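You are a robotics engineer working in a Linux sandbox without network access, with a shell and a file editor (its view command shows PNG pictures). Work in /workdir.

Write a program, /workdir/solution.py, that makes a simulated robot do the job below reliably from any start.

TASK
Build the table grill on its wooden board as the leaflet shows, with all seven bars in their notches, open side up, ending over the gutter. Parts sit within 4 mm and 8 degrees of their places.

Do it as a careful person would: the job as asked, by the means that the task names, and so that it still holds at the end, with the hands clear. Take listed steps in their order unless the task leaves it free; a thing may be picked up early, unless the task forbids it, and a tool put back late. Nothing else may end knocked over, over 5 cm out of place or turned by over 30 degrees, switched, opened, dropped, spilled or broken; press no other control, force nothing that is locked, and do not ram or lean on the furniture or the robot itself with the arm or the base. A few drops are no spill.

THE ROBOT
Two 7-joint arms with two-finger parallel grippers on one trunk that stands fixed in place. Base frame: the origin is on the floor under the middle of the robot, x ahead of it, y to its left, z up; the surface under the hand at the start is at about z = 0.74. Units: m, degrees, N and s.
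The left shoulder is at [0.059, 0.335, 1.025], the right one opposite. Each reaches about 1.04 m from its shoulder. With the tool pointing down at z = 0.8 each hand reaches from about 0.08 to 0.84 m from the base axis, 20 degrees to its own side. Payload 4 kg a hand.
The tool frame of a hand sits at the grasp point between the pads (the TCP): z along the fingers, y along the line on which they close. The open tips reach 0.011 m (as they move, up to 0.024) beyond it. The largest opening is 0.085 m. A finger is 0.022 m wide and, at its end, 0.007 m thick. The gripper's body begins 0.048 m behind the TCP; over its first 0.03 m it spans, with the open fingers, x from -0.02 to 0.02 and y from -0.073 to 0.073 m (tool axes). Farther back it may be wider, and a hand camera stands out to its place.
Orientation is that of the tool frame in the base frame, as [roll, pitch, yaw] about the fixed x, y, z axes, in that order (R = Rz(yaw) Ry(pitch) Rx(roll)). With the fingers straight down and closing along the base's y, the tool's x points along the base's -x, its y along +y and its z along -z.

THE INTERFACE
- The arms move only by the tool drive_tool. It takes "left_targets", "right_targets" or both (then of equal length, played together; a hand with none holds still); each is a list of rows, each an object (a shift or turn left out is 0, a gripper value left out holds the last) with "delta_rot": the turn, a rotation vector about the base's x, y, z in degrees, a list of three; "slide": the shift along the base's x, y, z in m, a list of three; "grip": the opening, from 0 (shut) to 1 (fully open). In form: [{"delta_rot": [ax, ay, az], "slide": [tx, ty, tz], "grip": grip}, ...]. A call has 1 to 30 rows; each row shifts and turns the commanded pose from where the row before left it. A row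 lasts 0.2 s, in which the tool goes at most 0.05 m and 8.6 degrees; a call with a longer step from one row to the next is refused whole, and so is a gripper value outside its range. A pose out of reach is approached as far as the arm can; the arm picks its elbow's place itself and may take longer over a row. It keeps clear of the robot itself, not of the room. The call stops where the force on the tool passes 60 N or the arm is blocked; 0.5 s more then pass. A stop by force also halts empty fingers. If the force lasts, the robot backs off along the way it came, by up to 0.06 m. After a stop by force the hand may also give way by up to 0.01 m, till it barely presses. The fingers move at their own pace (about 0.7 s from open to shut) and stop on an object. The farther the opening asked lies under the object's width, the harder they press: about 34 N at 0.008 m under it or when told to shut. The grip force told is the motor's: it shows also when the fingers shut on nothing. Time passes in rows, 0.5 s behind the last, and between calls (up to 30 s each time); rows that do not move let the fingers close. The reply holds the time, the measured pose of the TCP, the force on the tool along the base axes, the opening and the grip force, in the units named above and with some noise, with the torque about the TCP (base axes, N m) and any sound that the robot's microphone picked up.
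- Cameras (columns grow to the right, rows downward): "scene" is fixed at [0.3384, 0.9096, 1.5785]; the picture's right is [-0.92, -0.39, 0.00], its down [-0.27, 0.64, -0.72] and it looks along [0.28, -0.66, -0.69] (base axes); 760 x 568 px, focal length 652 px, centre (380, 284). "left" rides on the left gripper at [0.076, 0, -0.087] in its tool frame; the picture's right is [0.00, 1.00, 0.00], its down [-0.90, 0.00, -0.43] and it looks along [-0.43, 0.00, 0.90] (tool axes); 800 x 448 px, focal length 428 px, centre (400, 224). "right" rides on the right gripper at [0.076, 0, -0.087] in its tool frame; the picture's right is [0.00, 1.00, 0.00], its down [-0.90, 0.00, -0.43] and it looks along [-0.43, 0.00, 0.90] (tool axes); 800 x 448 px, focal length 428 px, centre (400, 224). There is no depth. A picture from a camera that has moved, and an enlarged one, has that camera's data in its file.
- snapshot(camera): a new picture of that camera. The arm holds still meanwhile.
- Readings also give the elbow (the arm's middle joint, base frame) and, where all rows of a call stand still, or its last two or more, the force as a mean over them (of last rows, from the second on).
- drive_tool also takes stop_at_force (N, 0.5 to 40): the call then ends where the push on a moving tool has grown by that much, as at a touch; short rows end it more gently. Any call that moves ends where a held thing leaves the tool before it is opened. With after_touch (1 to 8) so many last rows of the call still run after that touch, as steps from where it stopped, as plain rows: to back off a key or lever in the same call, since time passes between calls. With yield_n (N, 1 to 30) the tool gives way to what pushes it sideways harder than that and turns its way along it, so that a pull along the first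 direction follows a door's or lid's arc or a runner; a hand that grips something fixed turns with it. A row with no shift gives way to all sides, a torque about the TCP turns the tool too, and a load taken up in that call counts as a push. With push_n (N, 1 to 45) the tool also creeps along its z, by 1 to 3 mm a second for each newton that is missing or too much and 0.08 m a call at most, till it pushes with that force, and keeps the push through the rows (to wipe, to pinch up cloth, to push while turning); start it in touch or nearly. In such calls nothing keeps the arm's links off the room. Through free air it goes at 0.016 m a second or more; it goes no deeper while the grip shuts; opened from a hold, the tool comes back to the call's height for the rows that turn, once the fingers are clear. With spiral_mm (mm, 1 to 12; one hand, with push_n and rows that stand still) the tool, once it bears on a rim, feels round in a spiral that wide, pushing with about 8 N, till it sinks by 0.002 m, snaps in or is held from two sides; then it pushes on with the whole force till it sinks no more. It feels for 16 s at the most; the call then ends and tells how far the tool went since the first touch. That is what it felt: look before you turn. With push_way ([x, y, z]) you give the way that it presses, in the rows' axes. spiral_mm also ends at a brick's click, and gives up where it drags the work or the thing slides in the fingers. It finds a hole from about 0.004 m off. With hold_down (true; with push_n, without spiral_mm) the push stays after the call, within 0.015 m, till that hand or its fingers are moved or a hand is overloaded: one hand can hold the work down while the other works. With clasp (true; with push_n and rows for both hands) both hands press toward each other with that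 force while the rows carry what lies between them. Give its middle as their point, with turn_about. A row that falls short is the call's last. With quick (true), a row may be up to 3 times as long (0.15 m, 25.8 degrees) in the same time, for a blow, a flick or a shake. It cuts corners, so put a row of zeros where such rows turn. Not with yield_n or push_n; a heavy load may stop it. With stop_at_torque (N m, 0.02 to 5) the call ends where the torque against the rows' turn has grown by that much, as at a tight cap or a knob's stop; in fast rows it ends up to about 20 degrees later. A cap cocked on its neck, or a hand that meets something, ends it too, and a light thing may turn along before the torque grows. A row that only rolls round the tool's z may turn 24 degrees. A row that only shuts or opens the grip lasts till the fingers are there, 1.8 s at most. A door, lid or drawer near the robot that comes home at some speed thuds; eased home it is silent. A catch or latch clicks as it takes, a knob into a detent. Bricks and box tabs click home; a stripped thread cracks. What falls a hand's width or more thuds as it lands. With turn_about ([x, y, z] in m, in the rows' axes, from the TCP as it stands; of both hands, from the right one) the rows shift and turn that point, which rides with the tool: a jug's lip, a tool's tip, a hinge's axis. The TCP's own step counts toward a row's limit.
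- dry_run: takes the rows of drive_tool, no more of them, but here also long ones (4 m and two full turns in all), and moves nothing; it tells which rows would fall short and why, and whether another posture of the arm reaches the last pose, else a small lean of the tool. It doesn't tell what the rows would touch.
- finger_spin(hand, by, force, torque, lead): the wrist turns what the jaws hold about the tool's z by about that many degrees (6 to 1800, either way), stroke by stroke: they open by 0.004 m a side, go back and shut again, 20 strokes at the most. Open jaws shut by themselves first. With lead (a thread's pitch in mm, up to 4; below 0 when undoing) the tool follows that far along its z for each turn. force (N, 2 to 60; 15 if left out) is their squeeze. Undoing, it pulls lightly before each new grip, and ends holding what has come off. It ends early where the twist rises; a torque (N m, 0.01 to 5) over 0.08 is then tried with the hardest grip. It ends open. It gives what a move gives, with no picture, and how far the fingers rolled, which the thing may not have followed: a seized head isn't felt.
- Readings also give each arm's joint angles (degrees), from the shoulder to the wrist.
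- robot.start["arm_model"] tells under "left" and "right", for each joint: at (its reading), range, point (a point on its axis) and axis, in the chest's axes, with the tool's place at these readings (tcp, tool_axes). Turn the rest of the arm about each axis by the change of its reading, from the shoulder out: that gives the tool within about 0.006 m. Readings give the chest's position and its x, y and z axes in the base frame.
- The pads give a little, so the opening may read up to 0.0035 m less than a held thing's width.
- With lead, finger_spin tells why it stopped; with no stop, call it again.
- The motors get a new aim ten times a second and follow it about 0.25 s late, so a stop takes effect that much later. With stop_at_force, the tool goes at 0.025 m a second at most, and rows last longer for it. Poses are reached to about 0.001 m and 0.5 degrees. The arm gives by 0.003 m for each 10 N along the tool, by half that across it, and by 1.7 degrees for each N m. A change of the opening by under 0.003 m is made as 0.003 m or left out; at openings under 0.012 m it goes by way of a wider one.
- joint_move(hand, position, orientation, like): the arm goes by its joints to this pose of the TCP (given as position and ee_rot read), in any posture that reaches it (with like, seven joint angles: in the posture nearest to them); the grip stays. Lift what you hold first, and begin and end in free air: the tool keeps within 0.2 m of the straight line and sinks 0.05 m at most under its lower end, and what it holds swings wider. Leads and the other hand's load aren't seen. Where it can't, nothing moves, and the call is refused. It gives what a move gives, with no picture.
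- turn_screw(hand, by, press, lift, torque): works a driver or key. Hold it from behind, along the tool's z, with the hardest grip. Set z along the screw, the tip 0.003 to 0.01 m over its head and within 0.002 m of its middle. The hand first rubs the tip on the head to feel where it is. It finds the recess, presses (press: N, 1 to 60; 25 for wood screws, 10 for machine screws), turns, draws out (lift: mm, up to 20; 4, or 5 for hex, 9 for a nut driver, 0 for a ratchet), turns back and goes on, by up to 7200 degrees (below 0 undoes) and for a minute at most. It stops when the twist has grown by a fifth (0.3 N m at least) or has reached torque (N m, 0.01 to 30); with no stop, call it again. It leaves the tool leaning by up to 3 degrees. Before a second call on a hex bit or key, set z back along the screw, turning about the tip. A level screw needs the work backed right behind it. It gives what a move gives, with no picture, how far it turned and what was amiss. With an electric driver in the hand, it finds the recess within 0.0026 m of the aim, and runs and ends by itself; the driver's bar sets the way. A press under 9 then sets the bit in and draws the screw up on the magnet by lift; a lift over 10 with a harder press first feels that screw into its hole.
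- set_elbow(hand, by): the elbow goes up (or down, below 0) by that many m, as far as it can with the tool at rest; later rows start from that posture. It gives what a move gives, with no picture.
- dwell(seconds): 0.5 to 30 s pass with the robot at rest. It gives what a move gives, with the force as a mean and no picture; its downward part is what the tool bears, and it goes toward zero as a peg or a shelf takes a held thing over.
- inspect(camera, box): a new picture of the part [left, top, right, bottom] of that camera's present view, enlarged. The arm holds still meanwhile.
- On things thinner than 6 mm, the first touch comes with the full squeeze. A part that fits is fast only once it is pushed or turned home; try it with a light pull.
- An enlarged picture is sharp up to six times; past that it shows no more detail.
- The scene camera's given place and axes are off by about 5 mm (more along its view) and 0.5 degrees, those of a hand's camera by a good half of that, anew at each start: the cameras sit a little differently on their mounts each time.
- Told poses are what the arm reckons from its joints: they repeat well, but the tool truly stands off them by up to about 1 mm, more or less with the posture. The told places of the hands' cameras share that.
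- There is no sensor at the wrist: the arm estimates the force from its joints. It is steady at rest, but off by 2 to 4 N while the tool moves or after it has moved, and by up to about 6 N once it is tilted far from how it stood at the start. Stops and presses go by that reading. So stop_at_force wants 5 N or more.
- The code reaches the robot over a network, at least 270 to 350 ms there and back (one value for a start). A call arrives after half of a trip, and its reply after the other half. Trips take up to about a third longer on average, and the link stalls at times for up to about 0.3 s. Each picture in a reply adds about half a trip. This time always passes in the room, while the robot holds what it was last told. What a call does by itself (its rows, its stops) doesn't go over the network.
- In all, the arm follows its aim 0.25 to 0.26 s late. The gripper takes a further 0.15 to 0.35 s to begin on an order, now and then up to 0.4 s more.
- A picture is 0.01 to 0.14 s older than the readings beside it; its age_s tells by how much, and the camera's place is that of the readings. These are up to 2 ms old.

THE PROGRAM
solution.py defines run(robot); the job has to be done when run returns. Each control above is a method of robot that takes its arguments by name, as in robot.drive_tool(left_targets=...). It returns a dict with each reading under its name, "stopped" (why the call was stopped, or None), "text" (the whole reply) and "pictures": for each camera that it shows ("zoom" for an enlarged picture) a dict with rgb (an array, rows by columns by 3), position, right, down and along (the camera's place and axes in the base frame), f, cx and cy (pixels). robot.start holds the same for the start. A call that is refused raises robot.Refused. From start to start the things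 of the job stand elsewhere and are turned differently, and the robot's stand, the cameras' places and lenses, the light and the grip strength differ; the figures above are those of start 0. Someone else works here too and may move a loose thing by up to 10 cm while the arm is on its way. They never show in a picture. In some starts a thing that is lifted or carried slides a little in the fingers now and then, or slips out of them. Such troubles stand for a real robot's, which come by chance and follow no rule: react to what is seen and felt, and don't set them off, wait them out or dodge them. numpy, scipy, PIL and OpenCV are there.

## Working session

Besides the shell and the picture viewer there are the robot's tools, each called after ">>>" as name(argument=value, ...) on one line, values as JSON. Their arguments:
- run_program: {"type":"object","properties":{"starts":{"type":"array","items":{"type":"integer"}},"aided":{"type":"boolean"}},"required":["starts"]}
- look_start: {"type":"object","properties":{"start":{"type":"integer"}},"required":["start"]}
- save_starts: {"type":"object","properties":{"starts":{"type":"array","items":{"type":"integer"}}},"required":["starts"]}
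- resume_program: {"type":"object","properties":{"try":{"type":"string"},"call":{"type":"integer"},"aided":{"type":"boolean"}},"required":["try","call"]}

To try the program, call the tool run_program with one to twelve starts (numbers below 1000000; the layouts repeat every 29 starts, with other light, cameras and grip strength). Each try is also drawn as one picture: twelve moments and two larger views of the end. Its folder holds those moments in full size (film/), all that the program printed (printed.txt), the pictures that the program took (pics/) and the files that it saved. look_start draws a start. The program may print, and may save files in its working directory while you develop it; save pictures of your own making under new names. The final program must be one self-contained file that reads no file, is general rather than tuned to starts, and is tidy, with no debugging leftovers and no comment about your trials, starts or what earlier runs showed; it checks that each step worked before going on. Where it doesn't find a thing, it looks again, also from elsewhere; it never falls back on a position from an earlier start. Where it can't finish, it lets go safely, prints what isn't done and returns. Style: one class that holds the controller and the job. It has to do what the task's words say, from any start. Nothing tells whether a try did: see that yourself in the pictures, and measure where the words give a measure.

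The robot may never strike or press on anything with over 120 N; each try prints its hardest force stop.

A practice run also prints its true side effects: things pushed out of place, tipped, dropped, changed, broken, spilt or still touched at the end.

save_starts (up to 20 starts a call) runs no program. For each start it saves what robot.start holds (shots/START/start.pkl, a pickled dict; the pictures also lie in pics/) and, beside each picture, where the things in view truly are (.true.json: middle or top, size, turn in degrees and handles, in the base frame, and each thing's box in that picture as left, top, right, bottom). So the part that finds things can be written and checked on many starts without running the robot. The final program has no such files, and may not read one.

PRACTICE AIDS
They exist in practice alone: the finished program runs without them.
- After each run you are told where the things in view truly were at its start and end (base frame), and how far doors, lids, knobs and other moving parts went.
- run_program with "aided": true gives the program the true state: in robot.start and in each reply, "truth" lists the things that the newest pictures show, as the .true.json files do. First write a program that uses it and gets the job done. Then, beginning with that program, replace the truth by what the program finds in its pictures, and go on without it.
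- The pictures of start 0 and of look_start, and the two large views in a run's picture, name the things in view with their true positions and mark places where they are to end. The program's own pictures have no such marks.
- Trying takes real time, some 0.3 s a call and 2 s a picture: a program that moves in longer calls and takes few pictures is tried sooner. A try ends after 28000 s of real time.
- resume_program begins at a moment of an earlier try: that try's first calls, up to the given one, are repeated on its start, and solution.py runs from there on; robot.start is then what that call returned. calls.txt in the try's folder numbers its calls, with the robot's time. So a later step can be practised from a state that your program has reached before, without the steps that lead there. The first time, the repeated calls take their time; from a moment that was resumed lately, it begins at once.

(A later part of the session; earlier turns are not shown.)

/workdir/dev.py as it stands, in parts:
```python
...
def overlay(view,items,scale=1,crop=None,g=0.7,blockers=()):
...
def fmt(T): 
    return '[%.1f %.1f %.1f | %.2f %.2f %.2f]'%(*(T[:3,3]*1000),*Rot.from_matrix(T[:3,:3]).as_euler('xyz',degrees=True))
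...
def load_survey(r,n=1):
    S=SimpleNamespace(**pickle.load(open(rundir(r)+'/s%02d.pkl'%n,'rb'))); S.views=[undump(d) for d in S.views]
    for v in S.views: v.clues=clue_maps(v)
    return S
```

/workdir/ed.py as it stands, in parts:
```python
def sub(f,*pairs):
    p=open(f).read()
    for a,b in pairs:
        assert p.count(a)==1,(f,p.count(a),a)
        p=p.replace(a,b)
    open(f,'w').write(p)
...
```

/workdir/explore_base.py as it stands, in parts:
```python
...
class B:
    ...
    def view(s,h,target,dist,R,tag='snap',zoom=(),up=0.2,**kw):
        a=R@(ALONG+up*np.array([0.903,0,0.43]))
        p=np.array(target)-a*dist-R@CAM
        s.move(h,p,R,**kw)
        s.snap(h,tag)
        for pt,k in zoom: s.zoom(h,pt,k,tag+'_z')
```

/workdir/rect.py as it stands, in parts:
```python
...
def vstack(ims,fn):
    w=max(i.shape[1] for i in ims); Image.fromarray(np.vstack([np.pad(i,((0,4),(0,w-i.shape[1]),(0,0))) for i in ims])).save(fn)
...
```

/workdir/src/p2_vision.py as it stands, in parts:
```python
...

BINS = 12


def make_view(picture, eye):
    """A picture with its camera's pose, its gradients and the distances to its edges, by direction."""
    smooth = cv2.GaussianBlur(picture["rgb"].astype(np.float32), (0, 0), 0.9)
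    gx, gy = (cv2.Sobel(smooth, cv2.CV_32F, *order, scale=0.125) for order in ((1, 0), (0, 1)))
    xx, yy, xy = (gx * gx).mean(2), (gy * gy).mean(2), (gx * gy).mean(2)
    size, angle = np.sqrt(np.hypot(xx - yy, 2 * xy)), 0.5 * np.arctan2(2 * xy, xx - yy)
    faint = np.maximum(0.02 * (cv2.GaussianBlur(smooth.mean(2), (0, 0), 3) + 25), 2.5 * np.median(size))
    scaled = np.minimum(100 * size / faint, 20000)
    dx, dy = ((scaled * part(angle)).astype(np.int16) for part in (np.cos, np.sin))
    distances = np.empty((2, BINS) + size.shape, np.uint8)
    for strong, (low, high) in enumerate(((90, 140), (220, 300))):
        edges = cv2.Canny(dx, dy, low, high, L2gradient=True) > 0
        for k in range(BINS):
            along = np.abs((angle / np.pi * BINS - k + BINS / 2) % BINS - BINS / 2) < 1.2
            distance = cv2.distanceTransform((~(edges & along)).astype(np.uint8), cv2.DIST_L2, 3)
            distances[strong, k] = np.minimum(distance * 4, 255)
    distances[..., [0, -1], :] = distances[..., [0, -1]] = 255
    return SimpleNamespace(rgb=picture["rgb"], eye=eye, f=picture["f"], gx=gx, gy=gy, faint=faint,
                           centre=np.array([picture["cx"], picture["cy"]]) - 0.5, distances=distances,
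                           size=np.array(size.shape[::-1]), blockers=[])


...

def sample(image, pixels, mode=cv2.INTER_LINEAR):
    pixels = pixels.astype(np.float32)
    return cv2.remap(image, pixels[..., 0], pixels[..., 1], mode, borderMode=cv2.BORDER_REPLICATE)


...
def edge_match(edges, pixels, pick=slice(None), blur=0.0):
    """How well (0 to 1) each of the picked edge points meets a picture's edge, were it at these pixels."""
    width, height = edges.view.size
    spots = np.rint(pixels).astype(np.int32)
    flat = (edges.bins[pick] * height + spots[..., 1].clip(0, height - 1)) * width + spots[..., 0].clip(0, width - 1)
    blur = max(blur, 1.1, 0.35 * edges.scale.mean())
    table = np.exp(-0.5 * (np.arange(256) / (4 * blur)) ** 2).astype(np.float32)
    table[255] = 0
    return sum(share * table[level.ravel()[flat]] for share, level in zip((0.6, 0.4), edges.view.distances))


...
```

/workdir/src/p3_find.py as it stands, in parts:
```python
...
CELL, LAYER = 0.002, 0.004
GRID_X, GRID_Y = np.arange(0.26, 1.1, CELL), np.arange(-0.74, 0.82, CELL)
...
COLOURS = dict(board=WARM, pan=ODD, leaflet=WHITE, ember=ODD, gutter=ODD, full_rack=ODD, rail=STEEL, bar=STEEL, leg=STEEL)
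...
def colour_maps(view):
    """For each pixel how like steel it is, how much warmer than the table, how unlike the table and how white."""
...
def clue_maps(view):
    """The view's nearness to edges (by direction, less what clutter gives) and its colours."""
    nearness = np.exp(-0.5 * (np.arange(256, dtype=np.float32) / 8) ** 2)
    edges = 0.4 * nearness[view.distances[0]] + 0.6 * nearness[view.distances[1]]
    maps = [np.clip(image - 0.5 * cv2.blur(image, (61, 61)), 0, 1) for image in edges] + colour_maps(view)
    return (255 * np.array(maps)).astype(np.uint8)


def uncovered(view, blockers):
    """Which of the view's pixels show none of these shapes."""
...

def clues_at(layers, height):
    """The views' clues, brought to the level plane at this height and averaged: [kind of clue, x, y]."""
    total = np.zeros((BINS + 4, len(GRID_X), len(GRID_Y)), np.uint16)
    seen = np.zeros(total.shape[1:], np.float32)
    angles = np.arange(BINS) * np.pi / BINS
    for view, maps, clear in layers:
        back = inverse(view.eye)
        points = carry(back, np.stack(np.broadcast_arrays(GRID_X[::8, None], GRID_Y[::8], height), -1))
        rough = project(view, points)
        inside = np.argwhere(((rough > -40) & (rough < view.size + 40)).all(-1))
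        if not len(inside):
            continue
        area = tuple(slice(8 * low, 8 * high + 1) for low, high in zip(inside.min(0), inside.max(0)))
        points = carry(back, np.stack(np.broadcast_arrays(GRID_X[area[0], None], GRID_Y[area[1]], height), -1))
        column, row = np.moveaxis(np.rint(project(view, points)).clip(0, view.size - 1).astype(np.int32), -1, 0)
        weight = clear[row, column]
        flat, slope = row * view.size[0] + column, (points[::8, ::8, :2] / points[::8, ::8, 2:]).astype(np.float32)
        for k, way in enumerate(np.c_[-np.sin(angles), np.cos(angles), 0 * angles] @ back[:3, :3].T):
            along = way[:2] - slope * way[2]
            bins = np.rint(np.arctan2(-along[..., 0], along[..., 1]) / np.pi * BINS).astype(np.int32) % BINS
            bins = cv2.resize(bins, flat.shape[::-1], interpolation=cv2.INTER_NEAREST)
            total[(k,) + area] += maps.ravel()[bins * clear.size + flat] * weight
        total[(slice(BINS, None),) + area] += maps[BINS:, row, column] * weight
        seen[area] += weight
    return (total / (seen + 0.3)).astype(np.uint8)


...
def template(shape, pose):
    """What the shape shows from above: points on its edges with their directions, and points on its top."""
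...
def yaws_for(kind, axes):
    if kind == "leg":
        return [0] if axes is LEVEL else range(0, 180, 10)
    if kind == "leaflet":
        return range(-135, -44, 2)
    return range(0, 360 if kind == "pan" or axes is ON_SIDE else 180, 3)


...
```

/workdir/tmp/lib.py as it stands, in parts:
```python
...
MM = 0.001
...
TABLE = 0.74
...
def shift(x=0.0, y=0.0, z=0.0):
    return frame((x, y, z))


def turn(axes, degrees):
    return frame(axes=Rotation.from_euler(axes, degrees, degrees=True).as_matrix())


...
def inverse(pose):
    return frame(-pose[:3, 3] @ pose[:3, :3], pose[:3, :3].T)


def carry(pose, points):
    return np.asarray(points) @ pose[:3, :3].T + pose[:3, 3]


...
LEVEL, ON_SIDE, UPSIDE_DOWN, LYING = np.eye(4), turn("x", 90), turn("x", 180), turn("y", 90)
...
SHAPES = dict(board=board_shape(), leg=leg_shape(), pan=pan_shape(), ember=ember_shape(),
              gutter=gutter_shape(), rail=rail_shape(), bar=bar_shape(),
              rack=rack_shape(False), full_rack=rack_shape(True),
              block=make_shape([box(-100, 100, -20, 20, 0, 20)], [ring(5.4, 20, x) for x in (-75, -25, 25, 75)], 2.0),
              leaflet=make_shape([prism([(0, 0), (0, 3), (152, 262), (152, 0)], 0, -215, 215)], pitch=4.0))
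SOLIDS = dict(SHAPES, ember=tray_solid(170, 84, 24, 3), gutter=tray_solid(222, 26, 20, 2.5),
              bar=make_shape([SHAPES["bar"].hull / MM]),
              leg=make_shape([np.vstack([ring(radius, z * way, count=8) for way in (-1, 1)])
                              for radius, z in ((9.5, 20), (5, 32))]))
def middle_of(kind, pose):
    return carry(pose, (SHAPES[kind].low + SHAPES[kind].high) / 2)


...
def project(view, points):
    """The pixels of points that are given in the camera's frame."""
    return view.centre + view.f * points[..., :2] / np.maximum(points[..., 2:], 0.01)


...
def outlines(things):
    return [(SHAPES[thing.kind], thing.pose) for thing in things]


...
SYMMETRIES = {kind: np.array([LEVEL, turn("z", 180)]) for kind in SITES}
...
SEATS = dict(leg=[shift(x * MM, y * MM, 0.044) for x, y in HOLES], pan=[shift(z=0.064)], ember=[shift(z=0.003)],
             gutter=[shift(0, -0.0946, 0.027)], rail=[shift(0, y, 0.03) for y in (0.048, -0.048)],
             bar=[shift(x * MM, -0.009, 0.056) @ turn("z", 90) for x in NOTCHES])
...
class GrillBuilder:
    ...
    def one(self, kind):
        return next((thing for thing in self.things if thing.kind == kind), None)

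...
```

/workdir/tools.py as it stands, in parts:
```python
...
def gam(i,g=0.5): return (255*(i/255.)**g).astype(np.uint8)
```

```bash
cd /workdir && sed -n 300,560p src/p5_job.py; cat tmp/debug.py
```

```text
    def ways_to_seat(self, kind, pose, things):
        leans = (0, -6, 6) if kind == "rail" else (0,)
        places = [(abs(lean) / 5, pose @ shift(z=0.012) @ turn("x", lean) @ shift(z=-0.012)) for lean in leans]
        return [ways_to_put(hand, kind, places, things) for hand in HANDS]

    def plan_fetch(self, part, puts, later, bound):
        """The easiest way to lay a part on a free spot from which, with the later things built, it goes to its seat."""
        things, best = self.others(part), None
        takes = [ways_to_take(hand, part, things, 0.7 * self.setbacks) for hand in HANDS]
        for spot in itertools.islice(free_spots(part, things + later, self.area), 16):
            there = thing_at(part.kind, spot)
            onward = plan_move(there, [ways_to_take(hand, there, things + later) for hand in HANDS], puts, things + later, bound)
            plan = onward and plan_move(part, takes, [ways_to_put(hand, part.kind, [(0, spot)], things) for hand in HANDS],
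                                        things, bound - onward.cost)
            if plan:
                best, bound, plan.seat = plan, plan.cost + onward.cost, None
                if onward.cost < 3:
                    break
        return best

    def plan_ahead(self):
        """A way to fetch a part that would be hard to get at once the fire pan stands on its legs."""
        pan = thing_at("pan", self.seat_pose("pan", 0))
        later = [pan, thing_at("gutter", pan.pose @ SEATS["gutter"][0])]
        for part in self.loose("gutter") + self.loose("ember") + self.loose("bar"):
            if part.fetched or gap(SOLIDS[part.kind], part.pose, SOLIDS["board"], self.one("board").pose, 0.2) >= 0.2:
                continue
            part.fetched, built = True, later[:2 if part.kind == "bar" else 1]
            things = self.others(part, self.one("pan"))
            puts = self.ways_to_seat(part.kind, pan.pose @ SEATS[part.kind][STEPS[part.kind] // 2], built)
            hemmed = plan_move(part, [ways_to_take(hand, part, things + built) for hand in HANDS], puts, things + built, 20)
            if not hemmed or hemmed.cost > 3:
                plan = self.plan_fetch(part, puts, built, hemmed.cost - 1 if hemmed else 20)
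                if plan:
                    return plan
        return None

    def choose(self, kind):
        """How to go on with a part of this kind: which one, with which hands and grasps, to its seat or nearer to it."""
        plan = self.plan_ahead() if kind == "pan" else None
        if plan:
            return plan
        seat = self.next_seat(kind)
        pose = self.seat_pose(kind, seat)
        parts = sorted(self.loose(kind), key=lambda thing: np.linalg.norm((thing.pose - pose)[:2, 3]))
        ways = [(part, self.ways_to_seat(kind, pose, self.others(part))) for part in parts]
        for part, puts in ways:
            if not plan or plan.cost > 3:
                takes = [ways_to_take(hand, part, self.others(part), 0.7 * self.setbacks) for hand in HANDS]
                plan = plan_move(part, takes, puts, self.others(part), plan.cost if plan else 20) or plan
        if plan:
            plan.seat, plan.symmetry = seat, inverse(pose) @ plan.put.pose
        for part, puts in ways:
            if not plan or plan.seat is not None and plan.cost > 7:
                plan = self.plan_fetch(part, puts, [], plan.cost - 2 if plan else 25) or plan
        if not plan:
            raise Trouble(f"no {kind} can be found and reached")
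        return plan

    # ------------------------------------------------------------ handling a part

    def check_hold(self, hold=None):
        hold = hold or self.hold
        if not max(hold.width - 4, 1.3) < self.opening(hold.hand) < hold.width + 3:
            raise Trouble(f"the {self.hold.part.kind} is not between the fingers")

    def bring(self, pose):
        """Carries the held part to this pose."""
        self.travel(self.hold.hand, pose @ inverse(self.hold.held), hold=self.hold)
        self.check_hold()

    def size_up(self, part, take):
        """Looks at the whole part, and then from above the grasp; checks and corrects the part's pose."""
        hand, wide = take.hand, max(take.opening, 45)
        rise = next((z for z in np.arange(0.07, 0.2, 0.01) if room_for(shift(z=z) @ take.tool, wide, self.things) >= 0.012), 0.2)
        whole = viewpoint(hand, middle_of(part.kind, part.pose), 0.24 if part.kind == "leg" else 0.31, -UP, take.tool)
        views = []
        for pose, opening in ((whole, 85), (shift(z=rise) @ take.tool, wide)):
            self.travel(hand, pose, opening)
            views.append(self.look(hand))
        upright = part.kind == "leg" and abs(part.pose[2, 2]) > 0.9
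        seen = self.refit(views, part, spread(2.5, 2.5, yaw=0 if upright else 1.5))
        if seen.quality < 0.42 or seen.weakest < 0.2:
            raise Trouble(f"the {part.kind} is not where it was")
        part.pose = seen.pose

    def pick(self, part, take):
        hand, grasp = take.hand, inverse(part.pose) @ take.tool
        self.park(OTHER[hand])
        self.size_up(part, take)
        goal = part.pose @ grasp
        self.grip(hand, take.opening)
        for rise in (0.04, 0):
            if self.move(hand, within_reach(hand, shift(z=rise) @ goal), 0.005, stop_at_force=10):
                raise Trouble(f"the hand met something on its way to the {part.kind}")
        self.settle(hand, goal)
        self.hold = SimpleNamespace(**vars(take), part=part, origin=goal @ take.held)
        self.grip(hand, 0)
        self.check_hold()
        self.move(hand, within_reach(hand, shift(z=0.03) @ self.tool(hand)), 0.008)
        self.check_hold()

    def let_go(self, opening):
        hand = self.hold.hand
        self.grip(hand, opening)
        self.hold = None
        self.move(hand, within_reach(hand, shift(z=0.06) @ self.tool(hand)), 0.01)

    def set_down(self, pose, opening):
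        """Lowers the held part to this pose until it touches, and lets go of it."""
        hold = self.hold
        self.bring(shift(z=0.03) @ pose)
        self.move(hold.hand, shift(z=-0.003) @ pose @ inverse(hold.held), 0.003, stop_at_force=7)
        hold.part.pose = pose
        self.let_go(opening)

    def receive(self, put):
        """Closes the other hand on the held part, with the grasp that it needs."""
        hold, hand = self.hold, put.hand
        part, tool = hold.part, self.tool(hold.hand)
        part.pose = tool @ hold.held
        self.travel(hand, part.pose @ inverse(put.held) @ shift(z=-0.08), max(put.width + 24, 45))
        seen = fit_pose([self.look(hand), self.look(hold.hand)], SHAPES[part.kind], part.pose, spread(3, 2, 3, 2, 4, 1.5),
                        pivot=tool @ shift(z=0.015))
        if seen.quality < 0.35:
            raise Trouble(f"the {part.kind} has shifted in the fingers")
        goal = seen.pose @ inverse(put.held)
        self.move(hand, goal @ shift(z=-0.04), opening=put.width + 24)
        if self.move(hand, goal, 0.005, stop_at_force=8):
            raise Trouble(f"the hand met something on its way to the {part.kind}")
        self.settle(hand, goal)
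        self.grip(hand, 0)
        self.check_hold(put)
        self.hold = SimpleNamespace(**vars(put), part=part, origin=None)

    def hand_over(self, meeting, put):
        self.bring(meeting)
        try:
            self.receive(put)
        finally:
            idle = OTHER[self.hold.hand]
            self.grip(idle, min(self.opening(idle) + 14, 85))
            self.move(idle, self.tool(idle) @ shift(z=-0.07), 0.01)
            self.park(idle)

    def spot_for(self, hold):
        """A pose on the table at which the held part can be left."""
        part, things = hold.part, self.others(hold.part)
        part.pose = self.tool(hold.hand) @ hold.held
        for spot in itertools.islice(free_spots(part, things, self.area), 40):
            tools = spot @ SYMMETRIES[part.kind] @ inverse(hold.held)
            for tool in tools[strain(hold.hand, tools) < 2]:
                if room_for(tool, hold.width + 12, things) > 0.005 and lowest(gripper_shape(round(hold.width)), tool) > TABLE:
                    return tool @ hold.held
        return shift(z=TABLE + 0.01 - lowest(SOLIDS[part.kind], spot)) @ spot

    def back_off(self):
        """Sets down a part that is still held, and takes both hands up."""
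        hold = self.hold
        if hold and self.opening(hold.hand) > 1.3:
            opening = max(hold.opening, self.opening(hold.hand) + 6)
            if hold.origin is not None and self.off(hold.hand, hold.origin @ inverse(hold.held)) < 5:
                self.let_go(opening)
            else:
                hold.width = self.opening(hold.hand)
                self.set_down(self.spot_for(hold) if hold.origin is None else hold.origin, opening)
        self.hold = None
        for hand in HANDS:
            if self.tool(hand)[2, 3] < TABLE + 0.22:
                self.move(hand, within_reach(hand, shift(z=0.06) @ self.tool(hand)), 0.01)

    def measure(self, plan, sigma, fresh=False):
        """Measures the held part; gives the tool's pose that would put it in its seat."""
        hold, part, tool = self.hold, plan.part, self.tool(self.hold.hand)
        self.check_hold()
        part.pose = tool @ hold.held
        seen = self.gauge(hold.hand, part, [sigma, spread(5, 0.4, 5, 1.5, 8, 1)], tool @ shift(z=0.015), True,
                          None if fresh else self.skew)
        if seen.quality < 0.2:
            raise Trouble(f"the {part.kind} has shifted in the fingers")
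        hold.held, part.pose, self.skew = inverse(tool) @ seen.skew @ seen.pose, seen.pose, seen.skew
        return seen.skew @ self.seat_pose(part.kind, plan.seat) @ plan.symmetry @ inverse(hold.held)

    def misfit(self, part, seat):
        """How far a part's farthest end is from its place in this seat: sideways and in height."""
        ends = ENDS[part.kind]
        gaps = min((carry(part.pose, ends) - carry(self.seat_pose(part.kind, seat) @ symmetry, ends)
                    for symmetry in SYMMETRIES[part.kind]), key=np.linalg.norm)
        return np.linalg.norm(gaps[:, :2], axis=1).max(), np.abs(gaps[:, 2]).max()

    def place(self, plan):
        hand, part = self.hold.hand, plan.part
        seat = self.seat_pose(part.kind, plan.seat)
        aside = shift(*seat[:3, 1] * (-0.003 if part.kind == "gutter" else 0))
        self.bring(shift(z=0.05) @ aside @ seat @ plan.symmetry)
        for nudge in np.array(((0, 0), (0, 0), (1, 0), (-1, 0), (0, 1), (0, -1))) * PLAY[part.kind] * MM:
            goal = aside @ self.measure(plan, spread(1.2, 0.4, 1, 1.5, 1.5, 0.7), True)
            self.move(hand, shift(z=ENTRY[part.kind] + 0.003) @ goal, 0.006)
            goal = shift(*seat[:3, :2] @ nudge) @ self.measure(plan, spread(0.7, 0.3, 0.5, 1, 0.7, 0.5))
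            self.settle(hand, shift(z=self.tool(hand)[2, 3] - goal[2, 3]) @ goal)
            self.stroke(hand, goal[2, 3] - 0.003, 0.002, stop_at_force=7)
            goal = self.measure(plan, spread(0.7, 0.3, 0.7, 1, 1, 0.5))
            if self.misfit(part, plan.seat)[1] < 0.003:
                break
            self.stroke(hand, goal[2, 3] + 0.05, 0.01)
        else:
            raise Trouble(f"the {part.kind} does not go into its seat")
        self.let_go(plan.put.opening)
        part.pose = self.seat_pose(part.kind, plan.seat)
        part.pose = self.gauge(hand, part, [spread(1.5, 1.5, 1, 1, 1, 1)], part.pose, False, self.skew).pose
        self.misfit(part, plan.seat)
        offset = inverse(self.seat_pose(part.kind, plan.seat)) @ part.pose
        part.pose, part.seat = self.seat_pose(part.kind, plan.seat), plan.seat
        if part.kind == "pan":
            part.pose = part.pose @ shift(*offset[:2, 3]) @ turn("z", heading(offset))

    def carry_out(self, plan):
        self.pick(plan.part, plan.take)
        if plan.meeting is not None:
            self.hand_over(plan.meeting, plan.put)
        if plan.seat is None:
            self.set_down(plan.put.pose, plan.put.opening)
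        else:
            self.place(plan)
            self.setbacks = 0

    def to_do(self):
        """The parts that are not in their seats yet, in the leaflet's order."""
        seated = [thing.kind for thing in self.grill()]
        return [kind for kind, count in STEPS.items() for _ in range(count - seated.count(kind))]

    def run(self):
        while self.setbacks < 5:
            try:
                self.back_off()
                self.survey()
                while self.to_do():
                    self.carry_out(self.choose(self.to_do()[0]))
                for hand in HANDS:
                    self.park(hand)
                return
            except (Trouble, self.robot.Refused):
                self.setbacks += 1
        print("not done:", ", ".join(self.to_do()))


def run(robot):
    GrillBuilder(robot).run()


# ================= development only
import pickle, time, traceback, functools
_log = open('log.txt', 'w'); _B = [None]; _n = [0]; _depth = [0]
np.set_printoptions(suppress=True, linewidth=200, precision=2)
def L(*a):
    print('%6.1f' % _B[0].state['clock'], ' ' * _depth[0], *a, file=_log, flush=True)
def F(T): return '[%.1f %.1f %.1f|%.1f %.1f %.1f]' % (*(T[:3, 3] * 1000), *Rotation.from_matrix(T[:3, :3]).as_euler('xyz', degrees=True))
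def X6(x): return '(%.1f %.1f %.1f|%.1f %.1f %.1f)' % (*(x[:3] * 1000), *np.degrees(x[3:6]))
def _overlay(view, items, name):
    im = (255 * (view.rgb / 255.) ** 0.7).astype(np.uint8).copy()
    for shape, pose, blockers, col in items:
        P = inverse(view.eye) @ pose; idx, n, w = visible_edges(view, shape, P, blockers)
        px = np.rint(project(view, carry(P, shape.points[idx]))).astype(int)
        im[px[:, 1], px[:, 0]] = col
    cv2.imwrite(name, im[..., ::-1], [cv2.IMWRITE_JPEG_QUALITY, 92])
_truths = []
_NAMES = dict(board='grill board', leg='grill leg', pan='fire pan', ember='ember pan', gutter='gutter', rail='notched', bar='channel bar')
def _true(kind, pose):
    if not _truths or kind not in _NAMES: return ''
    P = carry(pose, SHAPES[kind].hull); c = carry(pose, (SHAPES[kind].low + SHAPES[kind].high) / 2)
    T = [t for _, ts in _truths[-2:] for t in ts if _NAMES[kind] in t['name']]
    if not T: return 'TRUE?'
    t = min(T, key=lambda t: np.linalg.norm(t['centre'] - c))
    return 'TRUE(%.0f %.0f %.0f h%.0f)' % (*(1000 * (t['centre'] - c)), 1000 * (np.ptp(t['foot_top_z']) - np.ptp(P[:, 2])))
class _Spy:
    def __init__(s, robot): s.r = robot
    def __getattr__(s, k):
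        f = getattr(s.r, k)
        if k not in ('snapshot', 'inspect'): return f
        def g(**a):
            r = f(**a)
            if r.get('truth'): _truths.append((_B[0].state['clock'], r['truth']))
            return r
        return g
_fit_pose = fit_pose
def fit_pose(views, shape, pose, sigma, blockers=(), pivot=None, search=True):
    r = _fit_pose(views, shape, pose, sigma, blockers, pivot, search)
    if len(views) <= 3 and _B[0]:
        _n[0] += 1; kind = [k for k, s in SHAPES.items() if s is shape][0]
        L('fit#%d' % _n[0], kind, 'q %.2f w %.2f' % (r.quality, r.weakest), X6(r.step), F(r.pose), _true(kind, r.pose))
        for k, v in enumerate(views):
            _overlay(v, [(SHAPES[t.kind], t.pose, outlines([o for o in _B[0].things if o is not t]), (0, 200, 255)) for t in _B[0].things if t.kind in ('board', 'pan') and t.kind != kind] + [(shape, r.pose, blockers, (0, 255, 0))], 'f%03d_%d.jpg' % (_n[0], k))
    return r
_fit_on_grill = fit_on_grill
def fit_on_grill(views, bases, shape, pose, sigma, pivot, blockers, held, fresh):
    r = _fit_on_grill(views, bases, shape, pose, sigma, pivot, blockers, held, fresh)
    _n[0] += 1; name = lambda sh: [k for k, s in SHAPES.items() if s is sh][0]
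    L('fit#%d' % _n[0], name(shape), 'held' if held else 'free', 'q %.2f w %.2f base %.2f' % (r.quality, r.weakest, r.base_quality), X6(r.step), _true(name(shape), r.pose), 'own', X6(r.step[6:]), 'far', X6(r.step[12:]), '%.1f' % (r.step[18] * 1000), F(r.pose))
    for k, (v, e) in enumerate(zip(views, (r.error, r.far_error))):
        w = SimpleNamespace(**vars(v)); w.eye = e @ v.eye
        _overlay(w, [(b, p, [(shape, r.pose)] + [o for o in blockers if o[1] is not p], (0, 200, 255)) for b, p in bases] + [(shape, r.pose, blockers, (0, 255, 0))], 'f%03d_%d.jpg' % (_n[0], k))
    pickle.dump(dict(views=[dict(rgb=v.rgb, f=v.f, cx=v.centre[0] + .5, cy=v.centre[1] + .5, eye=v.eye, tool=v.tool, hand=v.hand, opening=v.opening, other=v.blockers[0][1] if v.hand == 'right' else v.blockers[1][1]) for v in views], bases=[(name(b), p) for b, p in bases], kind=name(shape), pose=pose, sigma=sigma, pivot=pivot, blockers=[(name(b), p) for b, p in blockers], held=held, fresh=fresh), open('g%03d.pkl' % _n[0], 'wb'))
    return r
def _wrap(name, after=None, before=None):
    f = getattr(GrillBuilder, name, None)
    if f is None: return
    def g(self, *a, **k):
        _B[0] = self
        if before: before(self, *a, **k)
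        _depth[0] += 1; t = time.process_time()
        try: r = f(self, *a, **k)
        except Trouble as e:
            if not getattr(e, 'seen', 0): e.seen = 1; L('TROUBLE in', name, ':', e); print('%.0f' % self.state['clock'], 'TROUBLE', name, str(e)[:110])
            raise
        finally: _depth[0] -= 1
        self.cpu = time.process_time() - t
        if after: after(self, r, *a, **k)
        return r
    setattr(GrillBuilder, name, g)
def _drive(s, r, paths, opening=None, **o):
    for h, p in paths.items():
        e = '' if not p else 'n%d err %s' % (len(p), X6(np.r_[(s.tool(h) - p[-1])[:3, 3], DEG * rotation_between(p[-1], s.tool(h))]))
        L('drive', h[0], F(s.tool(h)), e, 'w %.1f' % s.opening(h), 'F', np.array(s.state[h + '_force']), *o.values(), ('STOP ' + s.state['stopped'][:(16 if 'as was asked' in s.state['stopped'] else 300)]) if r else '', ('q %s' % np.round(s.state[h + '_joint angles']).astype(int)) if len(p) > 8 else '', 'SHORT:' + s.state['text'][:300] if 'short' in s.state['text'] else '', [l for l in s.state['text'].split('\n') if 'sound' in l.lower() or 'hear' in l.lower()] or '')
_wrap('drive', _drive)
for _m in ('check_hold', 'gauge', 'settle', 'travel', 'find_grill'): _wrap(_m)
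def _things(s, r=None, *a, **k):
    for t in s.things: L('  thing', t.kind, F(t.pose), t.seat, '%.2f' % getattr(t, 'score', 0))
    L('mounts', [F(m @ inverse(MOUNT)) for m in s.mounts.values()], 'cpu %.1f' % s.cpu)
for _m in ('first_survey', 'survey'): _wrap(_m, _things, lambda s, *a, **k: L('SURVEY'))
def _plan(s, p, *a, **k):
    L('PLAN', p.part.kind, 'cost %.1f seat' % p.cost, p.seat, 'part', F(p.part.pose), 'take', p.take.hand, F(p.take.tool), p.take.width, p.take.opening, 'put', p.put.hand, F(p.put.tool), p.put.opening, 'meet', p.meeting is not None and F(p.meeting), 'held', F(p.take.held), 'cpu %.1f' % s.cpu)
_wrap('choose', _plan)
def _dump(v): return dict(rgb=v.rgb, f=v.f, cx=v.centre[0] + .5, cy=v.centre[1] + .5, eye=v.eye, tool=v.tool, hand=v.hand, opening=v.opening, other=v.blockers[0][1] if v.hand == 'right' else v.blockers[1][1])
_last = {}
_wrap('tour', lambda s, r: _last.update(views=r))
def _keep(s, r):
    _last['n'] = _last.get('n', 0) + 1
    pickle.dump(dict(views=[_dump(v) for v in _last['views']], things=s.things, area=s.area, mounts=s.mounts, truths=_truths[-8:]), open('s%02d.pkl' % _last['n'], 'wb'))
_wrap('survey', _keep)
_wrap('anchor', lambda s, r, views, *a, **k: L('anchor q', r, F(s.one('board').pose), [F(inverse(v.tool) @ v.correction @ v.tool) for v in views]))
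_wrap('measure', lambda s, r, plan, *a, **k: L('held', F(s.hold.held), 'goal', F(r) if r is not None else None))
_wrap('misfit', lambda s, r, part, seat: L('MISFIT', part.kind, np.round(np.array(r) * 1000, 1), F(inverse(s.seat_pose(part.kind, seat)) @ part.pose)))
for _m in ('pick', 'place', 'park', 'back_off', 'set_down', 'hand_over', 'check'): _wrap(_m, None, lambda s, *a, _m=_m, **k: L(_m.upper()))
def run(robot):
    b = _B[0] = GrillBuilder(_Spy(robot))
    try: TEST(b) if 'TEST' in globals() else b.run()
    except Exception: traceback.print_exc(limit=-3); L(traceback.format_exc())
    print('end', b.state['clock'], 'seated', sum(t.seat is not None for t in b.things))
    pickle.dump(dict(things=b.things, mounts=b.mounts, area=b.area, truths=_truths), open('world.pkl', 'wb'))
```

```bash
cd /workdir && cat dev.py | head -120; cat ed.py; cat tmp/replay.py; ls runs | tail -30; ls runs/016_start34 | head -20; ls runs/016_start34/*.pkl | grep -v '/g'
```

```text
import glob,time
from tools import *
_src=''.join(open(f).read() for f in sorted(glob.glob('/workdir/src/p*.py')))
open('/workdir/tmp/lib.py','w').write(_src)
import sys; sys.path.insert(0,'/workdir/tmp')
from lib import *
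def overlay(view,items,scale=1,crop=None,g=0.7,blockers=()):
    im=cv2.resize(gam(view.rgb,g),None,fx=scale,fy=scale,interpolation=cv2.INTER_CUBIC); allp=[]
    for k,(shape,pose) in enumerate(items):
        P=inverse(view.eye)@pose; idx,n,w=visible_edges(view,shape,P,[it for j,it in enumerate(items) if j!=k]+list(blockers))
        px=(project(view,carry(P,shape.points[idx]))+.5)*scale-.5; allp.append(px)
        for p,ww in zip(np.rint(px).astype(int),w): cv2.circle(im,(int(p[0]),int(p[1])),int(scale>=3),(0,255,0) if ww>.55 else (255,0,255),-1)
    if crop is not None:
        px=np.vstack(allp)
        if len(px):
            lo=np.maximum(px.min(0)-crop,0).astype(int); hi=(px.max(0)+crop).astype(int); im=im[lo[1]:hi[1],lo[0]:hi[0]]
    return im
def fmt(T): 
    return '[%.1f %.1f %.1f | %.2f %.2f %.2f]'%(*(T[:3,3]*1000),*Rot.from_matrix(T[:3,:3]).as_euler('xyz',degrees=True))
def oldview(v,C=None,c=None): return make_view(v,frame(v['cc'] if c is None else c,v['Cc'] if C is None else C))
KIND={'wooden grill board':'board','steel grill leg':'leg','black fire pan':'pan','brown ember pan':'ember','brass grease gutter':'gutter','notched rail':'rail','steel channel bar':'bar'}
def true_things(s):
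    out=[]
    for t in truth(s):
        k=KIND[t['name']]; c=np.array(t['centre']); T=turn('z',t['yaw']+(90 if k=='bar' else 0)); T[:3,3]=c
        if k=='leg':
            if c[2]<0.76: T=T@turn('y',90)
        else: T[2,3]=t['foot_top_z'][0]
        if k=='pan': T=T@shift(0,0.016,0)
        out.append((k,T))
    return out
def survey_views(run,tags=('start','survey')):
    L=pickle.load(open(f'/workdir/runs/{run}/views.pkl','rb')); out=[]
    for h in HANDS:
        Vs=[v for v in L if v['h']==h and v['tag'] in tags]; views=[make_view(v,MOUNT) for v in Vs]; P=np.eye(4)
        for search in (True,False):
            terms=[(v,pads_shape(round(w['w'],1))[0],lambda x:inverse(MOUNT)@P@twist(x),[(pads_shape(round(w['w'],1))[1],P)]) for v,w in zip(views[:3 if search else 9],Vs)]
            P=P@twist(fit(terms,spread(4,3,4,.2,.15,.2),search))
        for v,w in zip(views,Vs): v.eye=w['tool']@inverse(P)@MOUNT; v.blockers=[(gripper_shape(round(w['w']),False),w['tool'])]; v.hand=h; v.tool=w['tool']
        out+=views
    return out
def rundir(r): return sorted(glob.glob('/workdir/runs/'+r+'*'))[-1]
def load_gauge(r,n):
    G=SimpleNamespace(**pickle.load(open(rundir(r)+'/g%03d.pkl'%n,'rb'))); V=[]
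    for k,d in enumerate(G.views):
        v=make_view(d,d['eye']); v.tool,v.hand,v.opening=d['tool'],d['hand'],d['opening']
        v.blockers=[(gripper_shape(round(d['opening']),False),d['tool']),(gripper_shape(round(G.views[1-k]['opening'])),d['other'])]; V.append(v)
    G.views=V; G.blockers=[(SHAPES[k],p) for k,p in G.blockers]
    G.bases=[next(b for b in G.blockers if b[0] is SHAPES[k]) for k,p in G.bases]; return G
def X6(x): return '(%.1f %.1f %.1f|%.1f %.1f %.1f)' % (*(x[:3] * 1000), *np.degrees(x[3:6]))
def moved(v,e): w=SimpleNamespace(**vars(v)); w.eye=e@v.eye; return w
def plan_view(items,x0=.3,x1=1.0,y0=-.65,y1=.65,k=900):
    """items: (shape,pose,colour); top view, x up, y left"""
    im=np.full((int((x1-x0)*k),int((y1-y0)*k),3),255,np.uint8)
    for sh,pose,col in items:
        o=im.copy()
        for pc in sh.pieces:
            P=carry(pose,pc); q=np.c_[(y1-P[:,1])*k,(x1-P[:,0])*k]; H=cv2.convexHull(np.rint(q).astype(np.int32)); cv2.fillConvexPoly(o,H,col); cv2.polylines(o,[H],True,(0,0,0))
        im=cv2.addWeighted(im,.5,o,.5,0)
    return im
def solids(things): return [(SOLIDS[t.kind],t.pose,(200,120,60) if t.kind in('board','block','rack') else (120,120,120)) for t in things]
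def silhouette(view,shape,pose,im,scale=1,col=(0,255,0)):
    for pc in shape.pieces:
        P=carry(inverse(view.eye)@pose,pc)
        if P[:,2].min()>.02: cv2.polylines(im,[cv2.convexHull(np.rint((project(view,P)+.5)*scale-.5).astype(np.int32))],True,col)
    return im
def undump(d):
    v=make_view(d,d['eye']); v.tool,v.hand,v.opening=d['tool'],d['hand'],d['opening']
    v.blockers=[(gripper_shape(round(d['opening']),False),d['tool']),(gripper_shape(85),d['other'])]; return v
def load_survey(r,n=1):
    S=SimpleNamespace(**pickle.load(open(rundir(r)+'/s%02d.pkl'%n,'rb'))); S.views=[undump(d) for d in S.views]
    for v in S.views: v.clues=clue_maps(v)
    return S
def sub(f,*pairs):
    p=open(f).read()
    for a,b in pairs:
        assert p.count(a)==1,(f,p.count(a),a)
        p=p.replace(a,b)
    open(f,'w').write(p)
def between(f,a,b,new):
    p=open(f).read(); i=p.index(a); j=p.index(b,i); open(f,'w').write(p[:i]+new+p[j:])
"""offline first survey from a run's pictures"""
from dev import *
import resource, faulthandler
def pose_of(p):
    g=lambda *ks: next(np.array(p[k],float) for k in ks if k in p)
    return frame(g('position'),np.c_[g('right'),g('down'),g('along')])
def first_survey(run):
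    P=[loadpic(f) for f in sorted(glob.glob(f'runs/{run}/pics/*.png')) if 'scene' not in f][:12]
    b=GrillBuilder(SimpleNamespace(start=dict(pictures=dict(left=P[0],right=P[1]))))
    st=dict(k=0)
    def at(k):
        st['k']=k
    b.tool=lambda h:(lambda T:frame(T[:3,3],Rotation.from_matrix(T[:3,:3]).as_matrix()))(pose_of(P[st['k']+HANDS.index(h)])@inverse(MOUNT))
    b.opening=lambda h:20.0 if st['k']==2 else 85.1
    b.drive=lambda *a,**k:at(st['k']+2); b.route=lambda *a:[]; b.raise_elbow=lambda h:None
    b.look=lambda h:b.view_of(h,P[st['k']+HANDS.index(h)])
    b.survey(); return b
if __name__=='__main__':
    faulthandler.dump_traceback_later(100,exit=True)
    t=time.time(); b=first_survey(sys.argv[1]); print(time.time()-t,resource.getrusage(0).ru_maxrss/1e3,'MB')
    print([(t.kind,round(float(t.score),2)) for t in b.things])
    t=time.time(); p=b.choose('leg'); print(time.time()-t,resource.getrusage(0).ru_maxrss/1e3,'MB')
010_start13
011_start13
012_start13
013_start1
013_start11
013_start14
014_start0
014_start11
014_start12
014_start2
014_start3
014_start5
014_start6
014_start7
015_start10
015_start12
015_start2
015_start3
015_start4
015_start5
015_start8
015_start9
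016_start29
016_start31
016_start32
016_start34
016_start35
016_start36
016_start38
016_start40
calls.txt
f001_0.jpg
f001_1.jpg
f002_0.jpg
f002_1.jpg
f003_0.jpg
f003_1.jpg
f004_0.jpg
f004_1.jpg
f005_0.jpg
f005_1.jpg
f006_0.jpg
f006_1.jpg
f007_0.jpg
f007_1.jpg
f008_0.jpg
f008_1.jpg
f009_0.jpg
f009_1.jpg
f010_0.jpg
runs/016_start34/s01.pkl
runs/016_start34/s02.pkl
runs/016_start34/s03.pkl
runs/016_start34/s04.pkl
runs/016_start34/s05.pkl
runs/016_start34/world.pkl
```

```bash
cd /workdir && cp -r src tmp/src016 && ./py tmp/replay.py 016_start32 && PYTHONPATH=. python3 - <<'E'
from ed import *
f='src/p2_vision.py'
sub(f,('''BINS = 12

''','''BINS = 12
DISTANCES = np.array([0, 1, 1.4, 1.9, 2.3, 2.8, 3.7, 4.6, 5.7, 7.2, 9.5, 13, 18, 26, 40, 80])
RANKS = np.abs(np.arange(256)[:, None] / 4 - DISTANCES).argmin(1).astype(np.uint8)

'''),
('''    """A picture with its camera's pose, its gradients and the distances to its edges, by direction."""''',
'''    """A picture with its camera's pose, its gradients and the distances to its edges, by direction.

    A byte holds the ranks among DISTANCES of two distances: to any edge, and to a strong one.
    """'''),
('''    distances = np.empty((2, BINS) + size.shape, np.uint8)
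    for strong, (low, high) in enumerate(((90, 140), (220, 300))):''','''    distances = np.zeros((BINS,) + size.shape, np.uint8)
    for digit, low, high in ((1, 90, 140), (16, 220, 300)):'''),
('''            distances[strong, k] = np.minimum(distance * 4, 255)
''','''            distances[k] += digit * cv2.LUT(np.minimum(distance * 4, 255).astype(np.uint8), RANKS)
'''),
('''    distances[..., [0, -1], :] = distances[..., [0, -1]] = 255
    return SimpleNamespace(rgb=picture["rgb"], eye=eye, f=picture["f"], gx=gx, gy=gy, faint=faint,
''','''    distances[:, [0, -1]] = distances[..., [0, -1]] = 255
    gx, gy, faint = ((64 * image).astype(np.int16) for image in (gx, gy, faint))
    return SimpleNamespace(rgb=picture["rgb"], eye=eye, f=picture["f"], gx=gx, gy=gy, faint=faint,
'''),
('''def sample(image, pixels, mode=cv2.INTER_LINEAR):
    pixels = pixels.astype(np.float32)
    return cv2.remap(image, pixels[..., 0], pixels[..., 1], mode, borderMode=cv2.BORDER_REPLICATE)
''','''def sample(image, pixels):
    columns, rows = np.moveaxis(pixels, -1, 0).astype(np.float32)
    return cv2.remap(image, columns, rows, cv2.INTER_LINEAR, borderMode=cv2.BORDER_REPLICATE).astype(np.float32)


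def nearness(blur, strong):
    """For each byte of distances how near (0 to 1) an edge is, with this share for strong edges."""
    near = np.exp(-0.5 * (DISTANCES / blur) ** 2) * (DISTANCES < 80)
    return (strong * near[:, None] + (1 - strong) * near).ravel().astype(np.float32)
'''),
('''    blur = max(blur, 1.1, 0.35 * edges.scale.mean())
    table = np.exp(-0.5 * (np.arange(256) / (4 * blur)) ** 2).astype(np.float32)
    table[255] = 0
    return sum(share * table[level.ravel()[flat]] for share, level in zip((0.6, 0.4), edges.view.distances))
''','''    return nearness(max(blur, 1.1, 0.35 * edges.scale.mean()), 0.4)[edges.view.distances.ravel()[flat]]
'''))
f='src/p3_find.py'
sub(f,('''    nearness = np.exp(-0.5 * (np.arange(256, dtype=np.float32) / 8) ** 2)
    edges = 0.4 * nearness[view.distances[0]] + 0.6 * nearness[view.distances[1]]
    maps = [np.clip(image - 0.5 * cv2.blur(image, (61, 61)), 0, 1) for image in edges] + colour_maps(view)
    return (255 * np.array(maps)).astype(np.uint8)
''','''    edges = (cv2.LUT(distances, nearness(2.0, 0.6)) for distances in view.distances)
    maps = itertools.chain((image - 0.5 * cv2.blur(image, (61, 61)) for image in edges), colour_maps(view))
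    return np.array([(255 * image.clip(0, 1)).astype(np.uint8) for image in maps])
'''))
E
./py tmp/replay.py 016_start32
```

```text
21.827101230621338 559.74 MB
[('board', 0.57), ('pan', 0.42), ('leaflet', 0.42), ('gutter', 0.56), ('block', 0.5), ('ember', 0.48), ('rack', 0.35), ('rail', 0.58), ('rail', 0.58), ('leg', 0.48), ('leg', 0.48), ('leg', 0.42), ('bar', 0.38), ('bar', 0.36), ('bar', 0.34), ('bar', 0.33), ('bar', 0.28), ('leg', 0.27), ('bar', 0.24), ('bar', 0.24)]
0.1355915069580078 559.74 MB
22.792193174362183 454.688 MB
[('board', 0.54), ('pan', 0.41), ('leaflet', 0.4), ('gutter', 0.54), ('ember', 0.47), ('block', 0.42), ('rack', 0.32), ('rail', 0.53), ('rail', 0.53), ('leg', 0.43), ('leg', 0.4), ('leg', 0.36), ('bar', 0.34), ('bar', 0.32), ('bar', 0.28), ('bar', 0.28), ('bar', 0.24), ('bar', 0.24), ('leg', 0.23), ('bar', 0.2)]
0.1443021297454834 454.688 MB
```

```bash
cd /workdir && PYTHONPATH=. python3 - <<'E'
from ed import *
f='src/p3_find.py'
sub(f,('''def clues_at(layers, height):
    """The views' clues, brought to the level plane at this height and averaged: [kind of clue, x, y]."""
    total = np.zeros((BINS + 4, len(GRID_X), len(GRID_Y)), np.uint16)''','''def clues_at(layers, height, xs=GRID_X, ys=GRID_Y):
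    """The views' clues, brought to a level grid at this height and averaged: [kind of clue, x, y]."""
    total = np.zeros((BINS + 4, len(xs), len(ys)), np.uint16)'''),
('np.broadcast_arrays(GRID_X[::8, None], GRID_Y[::8], height)','np.broadcast_arrays(xs[::8, None], ys[::8], height)'),
('np.broadcast_arrays(GRID_X[area[0], None], GRID_Y[area[1]], height)','np.broadcast_arrays(xs[area[0], None], ys[area[1]], height)'),
)
open(f,'a').write('''

# ---------------------------------------------------------------- finding a part that has fallen

SLOPES = (0, -3, 3, -6, 6, -10, 10, -15, 15, -21, 21, -28, 28, -36, 36)
FOOTPRINTS = dict(leg=[(LEVEL, 8, 8), (LYING, 50, 6)], pan=[(LEVEL, 250, 160)], ember=[(LEVEL, 168, 82)],
                  gutter=[(LEVEL, 220, 22), (ON_SIDE, 220, 16)], rail=[(ON_SIDE, 250, 28), (LEVEL, 236, 2)], bar=[(LEVEL, 162, 6)])
FALL_ROLLS = dict(gutter=range(0, 360, 90), bar=(0, 56, 90, 135, 180, -135, -90, -56))


def relief(things, xs=GRID_X, ys=GRID_Y):
    """How high the things reach over each cell of a grid."""
    heights = np.full((len(xs), len(ys)), TABLE, np.float32)
    pieces = [carry(thing.pose, piece) for thing in things for piece in SOLIDS[thing.kind].pieces]
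    for corners in sorted(pieces, key=lambda corners: corners[:, 2].max()):
        cells = (corners[:, 1::-1] - (ys[0], xs[0])) / CELL
        cv2.fillConvexPoly(heights, cv2.convexHull(np.rint(cells).astype(np.int32)), corners[:, 2].max())
    return heights


def landing(heights, length, width, tilts):
    """For each cell, how high the middle of a plate (mm) comes to rest over it, and with which of the tilts."""
    u, v = CELL * np.indices(heights.shape, np.float32)
    levels = []
    for tilt in tilts:
        plane = (-tilt[0, 2] / tilt[2, 2] * u - tilt[1, 2] / tilt[2, 2] * v).astype(np.float32)
        plate = np.ones([int(size * MM / CELL) | 1 for size in (length * tilt[0, 0], width * tilt[1, 1])], np.uint8)
        levels.append(cv2.dilate(heights - plane, plate) + plane)
    return np.min(levels, 0), np.argmin(levels, 0)


def perches(views, kind, things, around, reach):
    """The poses in which a part would lie on the things near this place and that the clues speak for, the best first."""
    shape = SHAPES[kind]
    half = int((reach + np.linalg.norm(shape.high - shape.low) / 2 + 0.03) / CELL)
    xs, ys = (middle + CELL * np.arange(-half, half + 1) for middle in around[:2])
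    heights, layers = relief(things, xs, ys), [(view, view.clues, uncovered(view, [])) for view in views]
    volume = np.array([clues_at(layers, z, xs, ys) for z in np.arange(TABLE, min(heights.max(), TABLE + 0.15) + 0.08, LAYER)])
    cells = np.argwhere(np.hypot(*np.indices(heights.shape) - half) * CELL < reach)
    strides, entries = np.array(volume.strides)[[2, 3, 0]], []
    for axes, length, width in FOOTPRINTS[kind]:
        hull = carry(axes, shape.hull)
        rest = shift(y=-(hull[:, 1].min() + hull[:, 1].max()) / 2 * (kind != "pan"), z=-hull[:, 2].min()) @ axes
        points, angles, top = template(shape, rest)
        tilts = np.array([turn(axis, slope) for axis in "yx"[:1 + (width > 50)] for slope in SLOPES[:None if length > 10 else 1]])
        for yaw in yaws_for(kind, axes):
            spin = turn("z", yaw)
            turned = cv2.warpAffine(heights, cv2.getRotationMatrix2D((half, half), yaw, 1), heights.shape,
                                    flags=cv2.INTER_NEAREST | cv2.WARP_INVERSE_MAP, borderMode=cv2.BORDER_REPLICATE)
            level, tilt = (image[tuple(cells.T)] for image in landing(turned, length, width, tilts))
            spots = np.c_[np.rint((cells - half) @ spin[:2, :2].T) + half, (level - TABLE) / LAYER]
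            channels = np.r_[np.rint((angles / np.pi + yaw / 180) * BINS) % BINS, [COLOURS[kind]] * len(top)]
            offsets = np.rint([carry(spin @ each, np.vstack([points, top])) / (CELL, CELL, LAYER) for each in tilts]) @ strides
            offsets = (offsets + channels * volume.strides[1]).astype(np.int32)
            clues = volume.take((np.rint(spots) @ strides).astype(np.int32)[:, None] + offsets[tilt], mode="clip")
            scores = clues[:, :len(points)].mean(1) / 255 * (0.2 + clues[:, len(points):].mean(1) / 255)
            entries += [(scores[k], shift(xs[int(spots[k, 0])], ys[int(spots[k, 1])], level[k]) @ spin @ tilts[tilt[k]] @ rest)
                        for k in np.argsort(-scores)[:150]]
    seen = []
    for score, pose in sorted(entries, key=lambda entry: -entry[0]):
        corners = carry(pose @ SYMMETRIES[kind][0], shape.hull[::max(len(shape.hull) // 12, 1)])
        mark = np.r_[middle_of(kind, pose), 0.5 * np.ptp(corners, axis=0)]
        if all(np.linalg.norm(mark - other) > 0.009 for other in seen):
            seen.append(mark)
            yield score, pose
''')
E
cat > tmp/t20.py <<'E'
from dev import *
S=load_survey('016_start34',int(sys.argv[1]))
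things=S.things
for t in things: print(t.kind,t.seat,fmt(t.pose),round(float(t.score),2))
pan=[t for t in things if t.kind=='pan'][0]
around=(pan.pose@SEATS['bar'][5])[:3,3]
t0=time.time()
C=list(itertools.islice(perches(S.views,'bar',things,around,0.13),10))
print(time.time()-t0)
for s,p in C: print(round(s,3),fmt(inverse(pan.pose)@p))
E
./py tmp/t20.py 2
```

```text
board None [625.1 46.5 740.0 | 0.00 0.00 -85.34] 0.46
pan 0 [625.8 48.2 804.0 | 0.00 0.00 -85.43] 0.35
gutter 0 [531.5 40.6 831.0 | 0.00 0.00 -85.43] 0.57
ember 0 [625.8 48.2 807.0 | 0.00 0.00 -85.43] 0.45
rail 0 [673.6 52.0 834.0 | 0.00 0.00 -85.43] 0.66
rail 1 [577.9 44.3 834.0 | 0.00 0.00 -85.43] 0.6
leg 2 [573.8 -63.0 784.0 | 0.00 0.00 -85.34] 0.6
leg 1 [676.4 156.0 784.0 | 0.00 0.00 -85.34] 0.55
leg 3 [693.4 -53.3 784.0 | 0.00 0.00 -85.34] 0.51
bar 4 [619.4 14.5 860.0 | 0.00 0.00 4.57] 0.45
bar 3 [616.8 47.4 860.0 | 0.00 0.00 4.57] 0.36
bar 0 [608.9 146.1 860.0 | 0.00 0.00 4.57] 0.35
bar 1 [611.6 113.2 860.0 | 0.00 0.00 4.57] 0.33
bar 2 [614.2 80.3 860.0 | 0.00 0.00 4.57] 0.3
leg 0 [556.8 146.3 784.0 | 0.00 0.00 -85.34] 0.29
leaflet None [875.2 -16.9 740.0 | 0.00 0.00 -90.98] 0.47
block None [460.5 47.2 740.0 | 0.00 0.00 91.87] 0.46
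rack None [763.3 -287.8 740.0 | 0.00 0.00 95.32] 0.42
bar None [623.3 -498.5 740.0 | 0.00 0.00 151.27] 0.39
2.4719350337982178
0.443 [-34.0 -5.0 72.0 | 0.00 0.00 88.43]
0.426 [-19.7 -2.2 71.2 | -0.00 -6.00 91.43]
0.41 [-49.8 -1.8 71.2 | -0.00 -6.00 91.43]
0.386 [-50.1 -5.7 65.0 | 0.00 0.00 88.43]
0.386 [-5.8 -3.3 76.2 | -0.00 -3.00 91.43]
0.38 [-18.1 -6.3 65.0 | 0.00 0.00 88.43]
0.379 [-29.7 -1.4 75.4 | 0.00 -3.00 97.43]
0.363 [0.4 -1.8 76.2 | 0.00 -3.00 97.43]
0.362 [-52.0 20.5 72.0 | -0.00 -36.00 91.43]
0.36 [-54.3 -7.4 71.1 | -0.00 6.00 85.43]
```

```bash
cd /workdir && cat > tmp/t21.py <<'E'
from dev import *
S=load_survey('016_start34',2)
ims=[]
for v in S.views:
    items=outlines([t for t in S.things if t.seat is not None])
    c=project(v,carry(inverse(v.eye),[.62,.045,.86]))
    if 60<c[0]<740 and 40<c[1]<408:
        im=overlay(v,items,2); raw=cv2.resize(gam(v.rgb,.7),None,fx=2,fy=2,interpolation=cv2.INTER_CUBIC)
        x0=int(np.clip(2*c[0]-400,0,800)); y0=int(np.clip(2*c[1]-300,0,296))
        ims.append(np.hstack([raw[y0:y0+600,x0:x0+800],im[y0:y0+600,x0:x0+800]]))
print(len(ims)); cv2.imwrite('tmp/m1.png',np.vstack(ims[:2])[...,::-1])
E
./py tmp/t21.py
```

```text
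2
```

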